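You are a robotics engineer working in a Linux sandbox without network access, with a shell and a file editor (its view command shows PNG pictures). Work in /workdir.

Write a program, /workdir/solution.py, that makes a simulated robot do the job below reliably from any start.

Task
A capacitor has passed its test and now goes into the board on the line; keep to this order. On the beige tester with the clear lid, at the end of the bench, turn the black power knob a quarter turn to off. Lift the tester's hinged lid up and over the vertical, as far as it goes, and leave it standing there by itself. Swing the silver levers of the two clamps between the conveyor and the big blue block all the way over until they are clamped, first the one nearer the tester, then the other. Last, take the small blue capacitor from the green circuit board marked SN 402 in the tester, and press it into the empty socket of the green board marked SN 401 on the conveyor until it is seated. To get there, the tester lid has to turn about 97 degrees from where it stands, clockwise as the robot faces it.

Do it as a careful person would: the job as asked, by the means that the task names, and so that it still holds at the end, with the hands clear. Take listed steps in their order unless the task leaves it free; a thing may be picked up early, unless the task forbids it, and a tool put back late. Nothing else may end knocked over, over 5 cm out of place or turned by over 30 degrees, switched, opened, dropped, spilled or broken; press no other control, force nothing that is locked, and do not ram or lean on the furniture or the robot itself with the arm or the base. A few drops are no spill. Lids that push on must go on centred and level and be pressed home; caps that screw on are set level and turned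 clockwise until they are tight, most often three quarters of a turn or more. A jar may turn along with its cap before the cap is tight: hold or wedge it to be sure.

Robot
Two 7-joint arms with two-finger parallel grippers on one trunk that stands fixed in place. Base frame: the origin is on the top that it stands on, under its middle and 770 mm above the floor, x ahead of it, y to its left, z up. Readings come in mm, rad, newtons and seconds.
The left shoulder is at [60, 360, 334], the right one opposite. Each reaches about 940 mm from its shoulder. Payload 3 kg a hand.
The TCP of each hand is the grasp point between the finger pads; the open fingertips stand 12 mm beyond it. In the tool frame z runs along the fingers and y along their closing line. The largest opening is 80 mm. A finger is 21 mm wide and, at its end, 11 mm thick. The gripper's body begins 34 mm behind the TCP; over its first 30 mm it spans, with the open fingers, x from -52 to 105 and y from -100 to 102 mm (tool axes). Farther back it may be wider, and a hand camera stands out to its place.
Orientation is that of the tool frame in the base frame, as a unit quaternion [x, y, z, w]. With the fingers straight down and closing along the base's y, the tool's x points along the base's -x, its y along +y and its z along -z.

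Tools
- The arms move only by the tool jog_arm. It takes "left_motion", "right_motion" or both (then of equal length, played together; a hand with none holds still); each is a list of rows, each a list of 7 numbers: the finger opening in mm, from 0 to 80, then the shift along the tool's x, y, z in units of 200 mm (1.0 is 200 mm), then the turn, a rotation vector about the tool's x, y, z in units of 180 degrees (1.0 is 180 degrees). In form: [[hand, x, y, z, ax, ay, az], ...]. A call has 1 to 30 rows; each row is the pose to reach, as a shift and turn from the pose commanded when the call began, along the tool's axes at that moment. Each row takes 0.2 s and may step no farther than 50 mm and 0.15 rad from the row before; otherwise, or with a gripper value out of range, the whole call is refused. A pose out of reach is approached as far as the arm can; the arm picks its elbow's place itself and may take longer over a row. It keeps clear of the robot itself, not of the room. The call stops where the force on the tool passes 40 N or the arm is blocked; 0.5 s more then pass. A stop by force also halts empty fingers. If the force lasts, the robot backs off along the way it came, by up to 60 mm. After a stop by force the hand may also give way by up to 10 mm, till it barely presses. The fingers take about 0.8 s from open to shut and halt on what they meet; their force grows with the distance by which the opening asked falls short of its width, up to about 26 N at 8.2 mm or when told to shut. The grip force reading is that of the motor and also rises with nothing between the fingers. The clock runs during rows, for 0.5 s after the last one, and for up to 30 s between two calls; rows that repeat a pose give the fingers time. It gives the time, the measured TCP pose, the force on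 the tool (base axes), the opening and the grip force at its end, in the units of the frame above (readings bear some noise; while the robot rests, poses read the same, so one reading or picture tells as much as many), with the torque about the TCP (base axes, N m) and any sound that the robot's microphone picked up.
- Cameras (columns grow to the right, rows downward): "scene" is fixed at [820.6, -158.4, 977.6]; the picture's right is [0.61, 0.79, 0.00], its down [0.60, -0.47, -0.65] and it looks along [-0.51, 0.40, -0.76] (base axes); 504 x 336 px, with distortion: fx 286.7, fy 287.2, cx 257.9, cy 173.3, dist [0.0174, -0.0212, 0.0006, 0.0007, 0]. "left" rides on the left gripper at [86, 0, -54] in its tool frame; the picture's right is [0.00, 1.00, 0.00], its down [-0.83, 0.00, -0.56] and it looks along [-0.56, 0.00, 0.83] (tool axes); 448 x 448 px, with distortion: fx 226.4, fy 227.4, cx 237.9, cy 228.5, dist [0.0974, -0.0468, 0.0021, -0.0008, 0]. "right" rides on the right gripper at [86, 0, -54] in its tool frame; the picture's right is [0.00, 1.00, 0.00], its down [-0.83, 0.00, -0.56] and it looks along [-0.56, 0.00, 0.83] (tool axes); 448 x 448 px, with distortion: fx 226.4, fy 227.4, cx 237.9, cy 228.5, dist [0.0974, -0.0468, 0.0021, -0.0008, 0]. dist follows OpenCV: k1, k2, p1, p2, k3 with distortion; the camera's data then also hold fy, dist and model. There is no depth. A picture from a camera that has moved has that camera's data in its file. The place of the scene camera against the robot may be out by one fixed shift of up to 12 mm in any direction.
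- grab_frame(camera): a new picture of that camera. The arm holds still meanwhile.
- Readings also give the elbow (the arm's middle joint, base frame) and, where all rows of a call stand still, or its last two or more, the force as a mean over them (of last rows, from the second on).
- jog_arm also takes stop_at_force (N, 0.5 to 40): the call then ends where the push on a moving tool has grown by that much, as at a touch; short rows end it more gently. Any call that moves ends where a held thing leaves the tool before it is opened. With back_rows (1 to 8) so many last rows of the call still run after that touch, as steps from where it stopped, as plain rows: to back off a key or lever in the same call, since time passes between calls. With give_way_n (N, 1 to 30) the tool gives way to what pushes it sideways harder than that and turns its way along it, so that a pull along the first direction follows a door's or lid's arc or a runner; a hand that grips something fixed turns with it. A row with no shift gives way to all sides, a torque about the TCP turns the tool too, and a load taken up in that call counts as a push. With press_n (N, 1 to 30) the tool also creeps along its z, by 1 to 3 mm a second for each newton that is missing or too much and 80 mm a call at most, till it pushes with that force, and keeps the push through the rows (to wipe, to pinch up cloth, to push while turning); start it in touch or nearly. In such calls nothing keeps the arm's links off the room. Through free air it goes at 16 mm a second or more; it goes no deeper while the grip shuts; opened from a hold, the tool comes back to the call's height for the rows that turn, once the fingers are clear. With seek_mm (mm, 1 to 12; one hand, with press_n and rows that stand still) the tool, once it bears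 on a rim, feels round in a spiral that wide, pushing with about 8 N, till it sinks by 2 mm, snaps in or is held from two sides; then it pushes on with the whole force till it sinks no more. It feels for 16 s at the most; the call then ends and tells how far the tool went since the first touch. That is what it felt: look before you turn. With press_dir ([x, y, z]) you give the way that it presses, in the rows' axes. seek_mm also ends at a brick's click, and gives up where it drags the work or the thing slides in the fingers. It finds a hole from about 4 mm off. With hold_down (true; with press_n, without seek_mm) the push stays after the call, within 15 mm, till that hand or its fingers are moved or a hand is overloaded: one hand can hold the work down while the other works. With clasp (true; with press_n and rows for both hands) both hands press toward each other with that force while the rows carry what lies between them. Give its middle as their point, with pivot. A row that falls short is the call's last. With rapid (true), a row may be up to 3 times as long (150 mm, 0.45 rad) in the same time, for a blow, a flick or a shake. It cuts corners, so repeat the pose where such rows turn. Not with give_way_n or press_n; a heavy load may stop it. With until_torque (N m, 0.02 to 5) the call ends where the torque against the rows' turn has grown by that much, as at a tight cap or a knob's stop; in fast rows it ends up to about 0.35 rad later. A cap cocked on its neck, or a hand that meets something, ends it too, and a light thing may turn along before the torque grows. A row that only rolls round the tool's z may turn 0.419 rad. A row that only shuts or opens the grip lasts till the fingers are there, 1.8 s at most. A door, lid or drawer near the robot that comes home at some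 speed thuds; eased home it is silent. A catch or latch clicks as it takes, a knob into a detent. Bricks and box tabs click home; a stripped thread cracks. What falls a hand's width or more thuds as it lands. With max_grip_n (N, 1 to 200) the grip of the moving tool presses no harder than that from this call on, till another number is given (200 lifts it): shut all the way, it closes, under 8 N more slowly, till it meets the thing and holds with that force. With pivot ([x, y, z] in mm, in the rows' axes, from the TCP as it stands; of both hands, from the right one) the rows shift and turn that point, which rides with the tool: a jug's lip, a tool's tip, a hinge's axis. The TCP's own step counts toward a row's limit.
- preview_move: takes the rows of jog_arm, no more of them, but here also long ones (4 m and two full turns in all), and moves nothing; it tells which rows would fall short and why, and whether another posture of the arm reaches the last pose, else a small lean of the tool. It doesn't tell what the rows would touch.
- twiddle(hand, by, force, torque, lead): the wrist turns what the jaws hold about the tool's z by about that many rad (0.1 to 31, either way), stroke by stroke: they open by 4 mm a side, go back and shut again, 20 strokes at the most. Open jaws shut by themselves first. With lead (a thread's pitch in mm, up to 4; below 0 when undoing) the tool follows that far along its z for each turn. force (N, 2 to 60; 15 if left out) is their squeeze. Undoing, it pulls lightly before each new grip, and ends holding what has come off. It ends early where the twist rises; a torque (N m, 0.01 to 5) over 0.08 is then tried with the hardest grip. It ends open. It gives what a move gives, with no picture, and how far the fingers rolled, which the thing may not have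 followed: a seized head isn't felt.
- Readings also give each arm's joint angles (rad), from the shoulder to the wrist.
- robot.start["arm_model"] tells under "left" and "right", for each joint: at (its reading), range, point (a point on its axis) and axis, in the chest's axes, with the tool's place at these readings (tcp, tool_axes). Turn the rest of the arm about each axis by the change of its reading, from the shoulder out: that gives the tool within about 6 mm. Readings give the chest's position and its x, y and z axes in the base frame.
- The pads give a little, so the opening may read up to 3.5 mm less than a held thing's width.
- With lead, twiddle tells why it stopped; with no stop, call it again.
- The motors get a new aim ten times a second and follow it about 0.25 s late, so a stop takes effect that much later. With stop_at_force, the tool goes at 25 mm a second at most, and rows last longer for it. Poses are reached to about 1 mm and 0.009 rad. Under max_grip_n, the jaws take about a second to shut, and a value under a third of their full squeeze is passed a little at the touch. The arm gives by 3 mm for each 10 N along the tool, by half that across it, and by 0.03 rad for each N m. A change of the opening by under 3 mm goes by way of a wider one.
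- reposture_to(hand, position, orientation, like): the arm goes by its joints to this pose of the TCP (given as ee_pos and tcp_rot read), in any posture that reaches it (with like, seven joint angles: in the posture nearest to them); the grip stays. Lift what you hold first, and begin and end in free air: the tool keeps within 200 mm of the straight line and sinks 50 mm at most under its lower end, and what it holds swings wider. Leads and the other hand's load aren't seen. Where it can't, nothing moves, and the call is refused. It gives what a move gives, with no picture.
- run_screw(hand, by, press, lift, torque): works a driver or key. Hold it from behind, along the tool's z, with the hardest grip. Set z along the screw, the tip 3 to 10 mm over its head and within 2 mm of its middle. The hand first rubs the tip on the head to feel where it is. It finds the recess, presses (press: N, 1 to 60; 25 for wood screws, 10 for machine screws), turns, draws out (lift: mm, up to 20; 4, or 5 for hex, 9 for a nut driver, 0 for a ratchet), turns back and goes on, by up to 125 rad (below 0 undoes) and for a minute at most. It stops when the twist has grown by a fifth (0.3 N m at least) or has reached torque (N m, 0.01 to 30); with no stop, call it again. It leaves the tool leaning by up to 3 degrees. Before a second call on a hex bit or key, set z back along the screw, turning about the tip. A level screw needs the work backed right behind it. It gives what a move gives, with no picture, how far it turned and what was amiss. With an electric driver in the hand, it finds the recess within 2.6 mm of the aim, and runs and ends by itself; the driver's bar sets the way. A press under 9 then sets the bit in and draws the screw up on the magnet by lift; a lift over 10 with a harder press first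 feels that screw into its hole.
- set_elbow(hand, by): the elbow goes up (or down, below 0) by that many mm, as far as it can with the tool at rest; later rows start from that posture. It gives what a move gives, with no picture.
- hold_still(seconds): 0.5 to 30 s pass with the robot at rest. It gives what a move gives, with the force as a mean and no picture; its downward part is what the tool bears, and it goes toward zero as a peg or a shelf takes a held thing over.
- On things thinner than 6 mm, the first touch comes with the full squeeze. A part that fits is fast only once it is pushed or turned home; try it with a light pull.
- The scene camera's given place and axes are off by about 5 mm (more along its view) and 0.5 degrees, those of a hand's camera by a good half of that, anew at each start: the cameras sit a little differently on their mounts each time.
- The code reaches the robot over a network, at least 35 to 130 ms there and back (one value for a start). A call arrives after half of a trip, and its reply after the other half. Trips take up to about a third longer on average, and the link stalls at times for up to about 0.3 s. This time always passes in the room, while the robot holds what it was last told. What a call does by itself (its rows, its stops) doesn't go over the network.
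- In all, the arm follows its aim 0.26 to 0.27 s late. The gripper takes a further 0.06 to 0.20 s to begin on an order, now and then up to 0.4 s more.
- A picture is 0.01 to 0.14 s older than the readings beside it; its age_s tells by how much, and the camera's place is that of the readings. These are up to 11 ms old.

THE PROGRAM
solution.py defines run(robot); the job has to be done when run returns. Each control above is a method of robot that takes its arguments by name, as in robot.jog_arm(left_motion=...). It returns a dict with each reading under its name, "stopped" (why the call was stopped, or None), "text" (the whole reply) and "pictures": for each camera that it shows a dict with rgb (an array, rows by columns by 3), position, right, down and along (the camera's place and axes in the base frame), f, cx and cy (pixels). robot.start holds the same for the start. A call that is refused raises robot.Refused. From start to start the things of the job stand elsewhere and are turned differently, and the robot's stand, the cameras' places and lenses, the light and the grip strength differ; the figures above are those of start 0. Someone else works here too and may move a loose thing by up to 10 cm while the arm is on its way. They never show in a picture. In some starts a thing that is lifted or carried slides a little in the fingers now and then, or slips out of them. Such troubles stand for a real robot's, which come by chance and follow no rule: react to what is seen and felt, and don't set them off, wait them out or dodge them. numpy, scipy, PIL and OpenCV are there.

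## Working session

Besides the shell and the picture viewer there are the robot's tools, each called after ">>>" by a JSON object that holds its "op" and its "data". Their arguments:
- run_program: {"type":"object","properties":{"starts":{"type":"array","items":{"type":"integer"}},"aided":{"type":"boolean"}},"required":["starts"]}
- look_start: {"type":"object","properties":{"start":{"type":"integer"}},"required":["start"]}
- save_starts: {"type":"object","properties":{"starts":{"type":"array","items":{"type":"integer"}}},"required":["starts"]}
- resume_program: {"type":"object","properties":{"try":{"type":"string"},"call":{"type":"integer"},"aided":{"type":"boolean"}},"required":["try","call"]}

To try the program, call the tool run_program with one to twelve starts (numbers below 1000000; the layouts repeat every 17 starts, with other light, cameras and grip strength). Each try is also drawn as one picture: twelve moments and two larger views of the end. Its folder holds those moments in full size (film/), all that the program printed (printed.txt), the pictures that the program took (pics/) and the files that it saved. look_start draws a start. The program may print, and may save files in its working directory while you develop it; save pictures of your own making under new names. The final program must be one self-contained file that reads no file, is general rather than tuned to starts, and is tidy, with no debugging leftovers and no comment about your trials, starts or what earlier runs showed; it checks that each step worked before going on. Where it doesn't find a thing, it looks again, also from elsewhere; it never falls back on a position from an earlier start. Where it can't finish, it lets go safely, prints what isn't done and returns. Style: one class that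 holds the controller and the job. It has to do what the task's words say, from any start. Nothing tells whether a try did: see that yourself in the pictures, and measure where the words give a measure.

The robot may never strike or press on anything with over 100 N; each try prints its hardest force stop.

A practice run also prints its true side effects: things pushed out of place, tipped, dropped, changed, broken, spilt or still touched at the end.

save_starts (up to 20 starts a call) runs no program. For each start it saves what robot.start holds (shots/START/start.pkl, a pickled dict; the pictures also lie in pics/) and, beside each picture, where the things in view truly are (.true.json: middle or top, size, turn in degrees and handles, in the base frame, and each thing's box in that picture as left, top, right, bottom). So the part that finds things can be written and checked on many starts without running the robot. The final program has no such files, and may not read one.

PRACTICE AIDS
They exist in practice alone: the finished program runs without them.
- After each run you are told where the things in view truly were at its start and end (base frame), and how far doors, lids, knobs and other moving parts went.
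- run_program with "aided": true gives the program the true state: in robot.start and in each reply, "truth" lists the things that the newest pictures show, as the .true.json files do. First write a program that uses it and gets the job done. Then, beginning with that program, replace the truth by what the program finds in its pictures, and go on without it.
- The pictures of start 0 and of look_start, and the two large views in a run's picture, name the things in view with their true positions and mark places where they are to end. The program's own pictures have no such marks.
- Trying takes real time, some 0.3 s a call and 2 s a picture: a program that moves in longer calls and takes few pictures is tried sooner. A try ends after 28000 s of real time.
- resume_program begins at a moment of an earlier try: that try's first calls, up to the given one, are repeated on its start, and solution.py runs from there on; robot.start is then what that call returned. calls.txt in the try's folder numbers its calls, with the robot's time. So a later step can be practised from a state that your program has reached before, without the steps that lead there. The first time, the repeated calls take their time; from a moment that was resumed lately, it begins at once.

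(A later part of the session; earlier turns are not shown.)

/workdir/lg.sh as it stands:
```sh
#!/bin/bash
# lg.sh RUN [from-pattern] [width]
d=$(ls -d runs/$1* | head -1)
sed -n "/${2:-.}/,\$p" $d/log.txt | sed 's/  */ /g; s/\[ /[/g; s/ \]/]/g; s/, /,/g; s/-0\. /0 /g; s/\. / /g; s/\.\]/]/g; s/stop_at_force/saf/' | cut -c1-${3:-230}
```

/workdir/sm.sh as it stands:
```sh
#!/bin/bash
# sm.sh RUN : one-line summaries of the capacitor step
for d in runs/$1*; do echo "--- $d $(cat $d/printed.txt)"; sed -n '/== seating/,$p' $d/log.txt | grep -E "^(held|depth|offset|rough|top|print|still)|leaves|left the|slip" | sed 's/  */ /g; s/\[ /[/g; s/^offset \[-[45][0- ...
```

>>> {"op": "run_program", "data": {"starts": [36,37,39]}}

```text
start 36: the program ran to its end; ended at 217 s after 114 calls; force stops 0; side effects: none; picture: runs/020_start36/film.png
truly, at the start (base frame, mm): tester power switch middle [45.0, 800.0, 70.0], turned to 90.0 degrees (shut 0.0, open 90.0); tester lid middle [200.0, 710.0, 94.0], turned to -0.0 degrees (shut 0.0, open 100.0); left swing clamp middle [664.0, 151.0, 199.0], turned to 0.0 degrees (shut 0.0, open 58.0); right swing clamp middle [664.0, 23.0, 198.0], turned to 0.0 degrees (shut 0.0, open 58.0); blue capacitor middle [42.0, 710.0, 73.0], turned -90.0 degrees; board SN 401 socket top [574.0, 74.0, 157.0], turned -90.0 degrees; circuit board middle [574.0, 74.0, 159.0], turned -90.0 degrees; board carrier middle [574.0, 74.0, 156.0], turned -90.0 degrees; circuit board middle [42.0, 710.0, 64.0], turned -90.0 degrees; test button middle [48.0, 615.0, 65.0], slid to -0.0 (shut 0.0, open 3.0); board tester cord middle [207.0, 936.0, 10.0]; board tester plug middle [338.0, 980.0, 95.0], turned -90.0 degrees
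truly, at the end (base frame, mm): tester power switch middle [45.0, 800.0, 70.0], turned to 0.0 degrees (shut 0.0, open 90.0); tester lid middle [326.0, 710.0, 152.0], turned to 100.0 degrees (shut 0.0, open 100.0); left swing clamp middle [644.0, 137.0, 199.0], turned to 58.0 degrees (shut 0.0, open 58.0); right swing clamp middle [644.0, 9.0, 198.0], turned to 58.0 degrees (shut 0.0, open 58.0); blue capacitor middle [574.0, 74.0, 168.0], turned -90.0 degrees; board SN 401 socket top [574.0, 74.0, 157.0], turned -90.0 degrees; left clamp piston middle [618.0, 142.0, 169.0], slid to 1.6 (shut 0.0, open 4.0); circuit board middle [574.0, 74.0, 159.0], turned -90.0 degrees; right clamp piston middle [618.0, 15.0, 169.0], slid to 1.6 (shut 0.0, open 4.0); board carrier middle [574.0, 73.0, 156.0], turned -90.0 degrees; board carrier middle [574.0, -426.0, 156.0], turned -90.0 degrees; small pin header middle [675.0, -358.0, 165.0], turned -115.0 degrees; small pin header middle [678.0, -382.0, 165.0], turned -68.0 degrees; small pin header middle [675.0, -430.0, 165.0], turned -74.0 degrees; small pin header middle [681.0, -406.0, 165.0], turned -71.0 degrees; lamp switch middle [330.0, -495.0, 65.0], turned to 0.0 degrees (shut 0.0, open 90.0)
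truly, parts that move: tester power switch turns from 0 (shut) to 90 (open) degrees: 90 at the start, -0 to 90 on the way, 0 at the end; tester lid turns from 0 (shut) to 100 (open) degrees: -0 at the start, -0 to 100 on the way, 100 at the end; left swing clamp turns from 0 (shut) to 58 (open) degrees: 0 at the start, 0 to 58 on the way, 58 at the end; right swing clamp turns from 0 (shut) to 58 (open) degrees: 0 at the start, 0 to 58 on the way, 58 at the end; test button slides from 0 (shut) to 3 (open) mm: -0 at the start, -0 to -0 on the way, -0 at the end; lamp switch turns from 0 (shut) to 90 (open) degrees: 0 at the start, 0 to 0 on the way, 0 at the end; main switch turns from 0 (shut) to 90 (open) degrees: 90 at the start, 90 to 90 on the way, 90 at the end; left socket contact slides from 0 (shut) to 2 (open) mm: -0 at the start, -0 to 0.5 on the way, 0.4 at the end
The job is done.

start 37: the program ran to its end; ended at 210 s after 113 calls; force stops 0; side effects: none; picture: runs/020_start37/film.png
truly, at the start (base frame, mm): tester power switch middle [-5.0, 800.0, 70.0], turned to 90.0 degrees (shut 0.0, open 90.0); tester lid middle [150.0, 710.0, 94.0], turned to -0.0 degrees (shut 0.0, open 100.0); left swing clamp middle [614.0, 151.0, 199.0], turned to 0.0 degrees (shut 0.0, open 58.0); right swing clamp middle [614.0, 23.0, 198.0], turned to 0.0 degrees (shut 0.0, open 58.0); blue capacitor middle [19.0, 710.0, 73.0], turned -90.0 degrees; board SN 401 socket top [524.0, 74.0, 157.0], turned -90.0 degrees; circuit board middle [524.0, 74.0, 159.0], turned -90.0 degrees; board carrier middle [524.0, 74.0, 156.0], turned -90.0 degrees; circuit board middle [19.0, 710.0, 64.0], turned -90.0 degrees
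truly, at the end (base frame, mm): tester power switch middle [-5.0, 800.0, 70.0], turned to 0.0 degrees (shut 0.0, open 90.0); tester lid middle [276.0, 710.0, 152.0], turned to 100.0 degrees (shut 0.0, open 100.0); left swing clamp middle [594.0, 137.0, 199.0], turned to 58.0 degrees (shut 0.0, open 58.0); right swing clamp middle [594.0, 9.0, 198.0], turned to 58.0 degrees (shut 0.0, open 58.0); blue capacitor middle [524.0, 72.0, 168.0], turned -90.0 degrees; board SN 401 socket top [525.0, 72.0, 157.0], turned -90.0 degrees; left clamp piston middle [568.0, 142.0, 169.0], slid to 1.6 (shut 0.0, open 4.0); circuit board middle [525.0, 72.0, 159.0], turned -90.0 degrees; right clamp piston middle [568.0, 15.0, 169.0], slid to 1.6 (shut 0.0, open 4.0); board carrier middle [524.0, 73.0, 156.0], turned -90.0 degrees; board carrier middle [524.0, -426.0, 156.0], turned -90.0 degrees; small pin header middle [625.0, -358.0, 165.0], turned -115.0 degrees; small pin header middle [628.0, -382.0, 165.0], turned -68.0 degrees; small pin header middle [631.0, -406.0, 165.0], turned -71.0 degrees; small pin header middle [625.0, -430.0, 165.0], turned -74.0 degrees; small pin header middle [654.0, -362.0, 165.0], turned -77.0 degrees
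truly, parts that move: tester power switch turns from 0 (shut) to 90 (open) degrees: 90 at the start, -0 to 90 on the way, 0 at the end; tester lid turns from 0 (shut) to 100 (open) degrees: -0 at the start, -0 to 100 on the way, 100 at the end; left swing clamp turns from 0 (shut) to 58 (open) degrees: 0 at the start, 0 to 58 on the way, 58 at the end; right swing clamp turns from 0 (shut) to 58 (open) degrees: 0 at the start, 0 to 58 on the way, 58 at the end; lamp switch turns from 0 (shut) to 90 (open) degrees: 0 at the start, 0 to 0 on the way, 0 at the end; test button slides from 0 (shut) to 3 (open) mm: -0 at the start, -0 to -0 on the way, -0 at the end; left socket contact slides from 0 (shut) to 2 (open) mm: -0 at the start, -0 to 0.5 on the way, 0.4 at the end; left clamp piston slides from 0 (shut) to 4 (open) mm: -0 at the start, -0 to 1.6 on the way, 1.6 at the end
The job is done.

start 39: the program ran to its end; ended at 251 s after 137 calls; force stops 0; side effects: none; picture: runs/020_start39/film.png
truly, at the start (base frame, mm): tester power switch middle [45.0, 750.0, 70.0], turned to 90.0 degrees (shut 0.0, open 90.0); tester lid middle [200.0, 660.0, 94.0], turned to -0.0 degrees (shut 0.0, open 100.0); left swing clamp middle [664.0, 101.0, 199.0], turned to 0.0 degrees (shut 0.0, open 58.0); right swing clamp middle [664.0, -27.0, 198.0], turned to 0.0 degrees (shut 0.0, open 58.0); blue capacitor middle [42.0, 660.0, 73.0], turned -90.0 degrees; board SN 401 socket top [574.0, 24.0, 157.0], turned -90.0 degrees; circuit board middle [574.0, 24.0, 159.0], turned -90.0 degrees; board carrier middle [574.0, 24.0, 156.0], turned -90.0 degrees; circuit board middle [42.0, 660.0, 64.0], turned -90.0 degrees; test button middle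 [48.0, 565.0, 65.0], slid to -0.0 (shut 0.0, open 3.0); board tester plug middle [338.0, 930.0, 95.0], turned -90.0 degrees; board tester cord middle [207.0, 886.0, 10.0]
truly, at the end (base frame, mm): tester power switch middle [45.0, 750.0, 70.0], turned to 0.0 degrees (shut 0.0, open 90.0); tester lid middle [326.0, 660.0, 152.0], turned to 100.0 degrees (shut 0.0, open 100.0); left swing clamp middle [644.0, 87.0, 199.0], turned to 58.0 degrees (shut 0.0, open 58.0); right swing clamp middle [644.0, -41.0, 198.0], turned to 58.0 degrees (shut 0.0, open 58.0); blue capacitor middle [574.0, 24.0, 168.0], turned -90.0 degrees; board SN 401 socket top [574.0, 24.0, 157.0], turned -90.0 degrees; left clamp piston middle [618.0, 92.0, 169.0], slid to 1.6 (shut 0.0, open 4.0); circuit board middle [574.0, 24.0, 159.0], turned -90.0 degrees; right clamp piston middle [618.0, -35.0, 169.0], slid to 1.6 (shut 0.0, open 4.0); board carrier middle [574.0, 23.0, 156.0], turned -90.0 degrees; board carrier middle [574.0, -476.0, 156.0], turned -90.0 degrees; small pin header middle [675.0, -408.0, 165.0], turned -115.0 degrees; small pin header middle [678.0, -432.0, 165.0], turned -68.0 degrees; small pin header middle [681.0, -456.0, 165.0], turned -71.0 degrees; small pin header middle [675.0, -480.0, 165.0], turned -74.0 degrees; small pin header middle [704.0, -412.0, 165.0], turned -77.0 degrees
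truly, parts that move: tester power switch turns from 0 (shut) to 90 (open) degrees: 90 at the start, -0 to 90 on the way, 0 at the end; tester lid turns from 0 (shut) to 100 (open) degrees: -0 at the start, -0 to 100 on the way, 100 at the end; left swing clamp turns from 0 (shut) to 58 (open) degrees: 0 at the start, 0 to 58 on the way, 58 at the end; right swing clamp turns from 0 (shut) to 58 (open) degrees: 0 at the start, 0 to 58 on the way, 58 at the end; test button slides from 0 (shut) to 3 (open) mm: -0 at the start, -0 to -0 on the way, -0 at the end; lamp switch turns from 0 (shut) to 90 (open) degrees: 0 at the start, 0 to 0 on the way, 0 at the end; main switch turns from 0 (shut) to 90 (open) degrees: 90 at the start, 90 to 90 on the way, 90 at the end; right clamp piston slides from 0 (shut) to 4 (open) mm: -0 at the start, -0 to 1.6 on the way, 1.6 at the end
The job is done.
```

```bash
cd /workdir; sed -i 's/(held|depth|offset|rough|top|print|still)/(held|depth|touch|hanging|offset|rough|top|print|still|grips|CAPACITOR|DROP)/' sm.sh; ./sm.sh 020; grep -h -B1 -A2 REPOSTURE runs/020_start39/log.txt | sed 's/  */ /g; s/F .* J/J/' | cut -c1-190; grep -h "TEXT" runs/020*/log.txt | sed 's/  */ /g' | cut -c1-150; grep -c "farther" runs/020*/log.txt;  ./lg.sh 020_start39 "== seating" 120 | cut -c1-130| head -60
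```

```text
--- runs/020_start36 The job is done.
CAPACITOR 0.94 [50.96 710.24 72.54 2.91 0. -2.11] [48.63 710;still there 1.0;print 0.31;held 0.87 [1.09 -0.09 -10.29 0.59 -0.9 -0.08];held 1.0 [1.11 -0.02 -10.46 0.32 -0.45 -0.22];touch 5.27;depth 5.17;held 1.0 [0.99 -0.15 -9.96 0.2 -0.39 -0.26];depth 0.07;top 0.04;CAPACITOR 0.93 [573.82 73.53 166.58 0.09 0. -0.7 ] [572.17 7;offset [-0.07 0.21 -0.98 0.16 -0.17 -0.71];
--- runs/020_start37 The job is done.
CAPACITOR 1.0 [27.85 710.63 72.64 3.1 0. 1.02] [25.69 710.66;still there 1.0;print 0.39;held 0.87 [0.38 -0.79 -10.04 -0.2 -0.36 0.21];held 1.0 [0.33 -0.7 -10.57 -0.13 -0.19 0.33];depth -0.31;top 0.16;CAPACITOR 1.0 [524.35 71.35 167.33 0.24 0. 0.9 ] [522.43 71.;offset [-0.01 -1.29 -0.31 0.34 -0.01 0.85];
--- runs/020_start39 The job is done.
CAPACITOR 0.93 [56.03 659.8 71.91 5.33 0. -2.12] [53.74 659.;still there 1.0;print 0.34;held 0.87 [1.98 -0.47 -12.17 0.41 -0.2 -0.57];hanging 0.25 [574.27 22.4 168.16 5.4 -2.17 5.14];held 0.99 [2.28 -0.84 -12.37 0.08 -0.27 -0.8 ];depth 1.15;top 1.65;CAPACITOR 0.89 [573.67 23.63 166.73 -0.39 0. -1.92] [571.97 ;offset [-0.46 0.71 0.77 -0.4 -0.08 -2.37];
 t=82.5 l 6 [421.3 648.1 378.5 89.7 0.3 45.4] e [ 0.8 -0.7 -1.5 0.1 -0. -0.2] J [-2.42 -0.72 1.6 1.8 0.08 1.83 0.56] E [272. 280. 569.] 
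 t=85.9 l 1 [527.7 487.1 505.3 60.4 -6.3 19.9] e [-49.4 536.2 120. 60.7 -6.3 19.9] J [-1.61 -0.44 1.19 1.74 0.06 1.68 0.61] E [145. 259. 633.] 
 t=91.7 l 24 [374.7 101.6 495.6 5.7 -0.6 2.2] e [-52.9 32.4 -9.7 1.4 -0.1 0.6] J [-0.75 -1. 0.86 2.05 0.68 1.81 0.1 ] E [-71. 154. 549.] 
shot 8
--
 t=107.1 l 3 [417.8 86.8 493.2 3.5 -0.4 2.4] e [ 0. -0. 0. 0.1 -0. -0. ] J [-0.84 -0.9 0.96 1.95 0.67 1.75 0.1 ] E [-32. 153. 569.] 
 t=108.1 l 1 [415.6 85.5 492.9 2.2 -0. 2.1] e [-283.7 80.5 112.9 60.2 -0. 2.1] J [-0.83 -0.89 0.96 1.95 0.66 1.75 0.09] E [-39. 157. 572.] 
 t=109.4 l 17 [460.6 72.4 493. -7.4 0.2 1.8] e [-238.7 67.4 168. 50.6 0.2 1.8] J [-0.93 -0.75 1.09 1.83 0.62 1.69 -0.03] E [ 7. 167. 590.] 
shot 13
--
 t=113.2 l 3 [687.9 38.2 491.6 -0.9 0. 0.3] e [-0.1 -0.2 0.1 0. 0. 0. ] J [-2.35 -0.91 1.98 0.5 0.89 1.97 0.28] E [305. 222. 503.] 
 t=115.0 l 1 [656.4 18.7 559.9 -1.9 -10. 5.6] e [-64. -14.1 179.9 -1.8 -10. 5.6] J [-2.1 -0.78 1.9 0.67 0.67 1.86 0.26] E [247. 192. 540.] 
 t=116.1 l 13 [660.5 19.9 560.2 -1.9 -9.3 4.9] e [-59.9 -12.9 254.4 -1.8 -9.3 4.9] J [-2.22 -0.81 1.96 0.52 0.71 1.92 0.29] E [271. 206. 528.] TEXT t: 116.1 left_ee_pos: [660.5, 19.9, 560.2]
shot 14
--
 t=120.5 l 3 [668.3 41.8 557. -31.7 -4.6 2.4] e [-0.1 0. 0. -0. 0.1 0.1] J [-2.35 -0.8 2.08 0.47 0.76 1.97 -0.23] E [291. 229. 526.] 
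 t=121.6 l 1 [667.6 41.9 557.2 -31.3 -4.5 3.2] e [ -8.2 -17.2 177.2 30.7 -4.5 3.2] J [-2.34 -0.8 2.07 0.48 0.75 1.96 -0.22] E [290. 230. 524.] 
 t=123.0 l 17 [668.2 45.8 557.2 -36.1 -4.1 2.5] e [ -7.6 -13.3 306. 25.8 -4.1 2.5] J [-2.37 -0.8 2.1 0.44 0.76 1.98 -0.3 ] E [298. 235. 523.] TEXT t: 123.0 left_ee_pos: [668.2, 45.8, 557.2] 
 t=132.5 l 24 [672.3 53.4 342.3 -53. -1.5 0.8] e [-0.9 -1.3 0.4 0.3 -0.2 -0.1] J [-1.79 -0.86 1.8 1.44 0.85 1.46 -0.9 ] E [192. 133. 528.] 
--
 t=195.9 l 4 [703.2 -64.2 351.6 -20. -0.1 0.1] e [ -1. 0.3 -28.4 -0.1 -0.1 0.1] J [-2.31 -1.14 2.01 0.44 0.99 1.78 0.08] E [319. 186. 434.] TEXT t: 195.9 left_ee_pos: [703.2, -64.2, 351.6] l
 t=201.2 l 1 [ 90.6 720.2 379.8 25.1 0.1 0.1] e [-0.2 -0.4 -0.2 0.1 0.1 0.1] J [-1.49 -0.62 0. 2.54 0. 1.22 -1.05] E [ 53. 243. 635.] 
 t=203.8 l 10 [ 92.3 720.1 174.6 25.1 -0.2 -0.2] e [ 1.5 -0.5 -0.3 0.1 -0.2 -0.2] J [-1.44 -0.26 -0.05 2.84 -0.02 0.57 -1.03] E [ 57. 359. 660.] 
shot 18
 t=201.1 l 5 [525.6 72.5 190.8 -0.3 -0. -0.1] e [ 1.4 -0.4 6.1 0. -0.1 0. ] F [-4.2, -0.7, 14.4] T [0.07, 0.03, 0.0] g 0.0 17.9 J [-1.27 -1. 1.66 2.13
 t=112.0 l 15 [688. 38.4 491.5 -0.9 0. 0.3] e [-32.4 5.6 185.7 -0.9 0. 0.3] F [-0.2, -0.2, 0.4] T [0.02, 0.03, 0.03] g 79.6 0.1 J [-2.35 -0.91 1.98 0.
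 t=116.1 l 13 [660.5 19.9 560.2 -1.9 -9.3 4.9] e [-59.9 -12.9 254.4 -1.8 -9.3 4.9] F [0.6, 0.4, 0.2] T [0.01, 0.01, -0.03] g 79.6 0.0 J [-2.22 -0.81 1
 t=119.3 l 21 [668.4 41.8 557. -31.7 -4.7 2.3] e [ -7.4 -17.3 305.8 30.2 -4.7 2.3] F [-0.7, 0.9, -0.2] T [-0.03, -0.01, -0.02] g 19.9 0.1 J [-2.35 -0.
 t=123.0 l 17 [668.2 45.8 557.2 -36.1 -4.1 2.5] e [ -7.6 -13.3 306. 25.8 -4.1 2.5] F [-0.3, -0.3, 0.9] T [-0.01, 0.0, -0.02] g 19.9 0.0 J [-2.37 -0.8 
 t=195.9 l 4 [703.2 -64.2 351.6 -20. -0.1 0.1] e [ -1. 0.3 -28.4 -0.1 -0.1 0.1] F [0.1, -0.8, -0.8] T [0.01, 0.03, -0.03] g 80.3 0.0 J [-2.31 -1.14 2.
runs/020_start36/log.txt:0
runs/020_start37/log.txt:0
runs/020_start39/log.txt:12
== seating the capacitor
 t=195.9 l 4 [703.2 -64.2 351.6 -20 -0.1 0.1] e [-1 0.3 -28.4 -0.1 -0.1 0.1] F [0.1,-0.8,-0.8] T [0.01,0.03,-0.03] g 80.
 t=201.2 l 1 [90.6 720.2 379.8 25.1 0.1 0.1] e [-0.2 -0.4 -0.2 0.1 0.1 0.1] F [-0.2,0.5,-0.3] T [-0.02,0.03,-0.02] g 80.
 t=203.8 l 10 [92.3 720.1 174.6 25.1 -0.2 -0.2] e [1.5 -0.5 -0.3 0.1 -0.2 -0.2] F [0.1,-0.1,-0.7] T [-0.02,0.0,0.02] g 8
shot 18
 t=207.4 l 8 [96.1 633 180.7 -0.1 0 -0.1] e [0 0.1 0.8 -0.1 0 -0.1] F [0.1,-0.4,0.0] T [-0.01,0.01,0.04] g 80.3 0.0 J [-
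shot 19
CAPACITOR 0.93 [56.03 659.8 71.91 5.33 0 -2.12] [53.74 659.85 83.68 6.07 0 0]
 t=209.9 l 7 [56.4 659.7 117.7 5.3 0.1 0.1] e [0.4 -0.1 0.3 -0.1 0.1 0.1] F [-0.2,0.0,0.5] T [0.0,0.0,-0.01] g 69.9 0.1 
shot 20
still there 1.0
print 0.34
 t=211.7 l 5 [56.3 659.8 117.8 5.3 0.1 0.1] e [0.3 0 0.4 -0.1 0.1 0.1] F [0.3,0.0,-0.2] T [0.01,-0.01,-0.01] g 69.9 0.0 
 t=213.3 l 4 [56.6 660.1 100.6 5.3 0.1 0.1] e [0.6 0.3 0.2 -0.1 0.1 0.1] F [0.0,0.3,-0.3] T [0.0,0.0,0.01] g 69.9 0.1 {'
 t=214.9 l 4 [55.2 660.1 83 5.3 0.1 0.1] e [-0.8 0.3 0.6 -0.1 0.1 0.1] F [0.3,-1.1,-1.0] T [-0.03,0.03,0.0] g 69.9 0.0 {
 t=216.6 l 1 [55.1 660.5 83 5.3 0 -0] e [-0.7 0.6 0.4 0 0 -0] F [-0.4,0.9,0.3] T [0.03,0.0,-0.01] g 49.4 20.0 J [-0.42 -
 t=218.2 l 5 [55.2 660 94.5 5.4 0 -0] e [-0.8 0.2 0.1 0.1 0 -0] F [-0.1,-0.2,-0.2] T [-0.01,0.01,0.02] g 49.4 20.0 J [-0
 t=223.6 l 24 [272.6 258.8 302.5 1.3 0.2 0.3] e [0.4 2.2 2.5 0 0.2 -0] F [-0.3,-0.3,-0.1] T [-0.02,-0.02,0.02] g 49.1 19
 t=227.4 l 16 [573.1 19.9 216.3 0.3 -0.1 0.2] e [-1.1 -2.4 -0.2 0.3 -0.2 -0.2] F [-0.3,0.8,-0.1] T [0.01,-0.01,0.0] g 49
shot 21
board 0.56 [574.12 23.01 154.95 0.01 0.08 0.45]
held 0.87 [1.98 -0.47 -12.17 0.41 -0.2 -0.57]
 t=229.4 l 5 [572.1 23.2 190.6 -0.5 0.1 1.3] e [-0.1 0 0.5 -0.1 -0.2 0.2] F [0.2,0.0,-0.4] T [0.02,-0.02,-0.02] g 49.1 1
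shot 22
board 0.54 [574.04 22.85 154.95 0.2 0.08 0.45]
hanging 0.25 [574.27 22.4 168.16 5.4 -2.17 5.14]
held 0.99 [2.28 -0.84 -12.37 0.08 -0.27 -0.8]
 t=230.9 l 3 [572.2 23.2 187.9 -0.5 0.1 1.3] e [0.3 -0.3 0.5 -0.4 -0.2 0] F [-0.9,-0.3,-0.9] T [0.02,0.03,0.03] g 49.1 1
 t=232.7 l 7 [572.4 23.3 179.5 0 0.2 1.1] e [0.5 -0.2 4.1 0.1 -0.1 -0.1] F [-1.2,-0.4,1.2] T [0.0,-0.02,-0.01] g 49.1 19
depth 1.15
 t=233.9 l 1 [572.4 23.3 179.4 0 0.2 1.1] e [0 0 -0.1 0 0 0] F [0.0,0.2,-0.5] T [-0.01,0.02,0.01] g 66.1 0.0 J [-0.08 0.
 t=235.2 l 4 [572.2 22.8 210.2 0 0.2 1.1] e [-0.3 0.1 0.7 0 0 0] F [0.6,0.2,0.5] T [0.0,0.03,-0.02] g 66.1 0.1 J [-0.1 0
 t=236.9 l 5 [573.5 22.7 204.6 0 0 0.2] e [-0.7 0 0.6 0 0 0.2] F [-0.8,-0.2,0.3] T [0.02,0.01,-0.03] g 66.1 0.0 J [-0.1 
 t=238.5 l 1 [574.1 22.6 204.5 0 0 0.2] e [0.1 -0.1 0.4 0 0 0.2] F [0.5,-0.6,-0.2] T [0.03,-0.01,-0.02] g 0.0 15.4 J [-0
 t=240.2 l 7 [573.6 22.1 190.9 0 0 0.2] e [-0.6 -0.6 4.9 0 0 0.2] F [-0.9,-0.9,0.7] T [-0.01,-0.01,0.0] g 0.0 15.3 {'saf
 t=241.7 l 5 [575 22.5 190.6 0 -0.2 0] e [1.4 0.4 5.7 0 -0.2 -0.2] F [-0.4,0.7,13.0] T [-0.04,0.09,0.03] g 0.0 15.6 J [-
top 1.65
 t=243.5 l 6 [573.5 23.6 214.5 0 0 0.2] e [-0.1 1.5 -0.4 0 0 0] F [0.4,0.0,0.0] T [-0.01,-0.02,-0.02] g 0.0 15.8 J [-0.1
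 t=246.0 l 9 [587.7 -36.6 271.3 -25.3 0.2 -0.3] e [-0.6 1.2 0 -0.3 0.2 -0.3] F [-0.7,-0.5,-0.5] T [-0.02,-0.01,-0.02] g 
shot 23
 t=248.4 l 8 [613 50 276.5 0 0 -0.3] e [-0.3 0 0.1 0 0 -0.3] F [0.8,-0.2,-1.1] T [-0.03,0.01,0.02] g 80.1 0.0 J [-0.16 0
shot 24
CAPACITOR 0.89 [573.67 23.63 166.73 -0.39 0 -1.92] [571.97 23.64 176.03 0.32 0 0]
offset [-0.46 0.71 0.77 -0.4 -0.08 -2.37]
 t=249.5 l 1 [613 50 276.5 0 0 -0.3] e [-0.2 0 0.1 0 0 -0.2] F [-0.4,0.1,-0.7] T [0.02,-0.01,0.0] g 80.1 0.1 J [-0.16 0.
 t=251.3 l 6 [614.1 50.2 335.7 0 0 -0.3] e [0.9 0 -0.7 0 0 -0.2] F [0.9,-0.5,0.7] T [0.02,-0.03,0.02] g 80.1 0.0 J [-0.1
```

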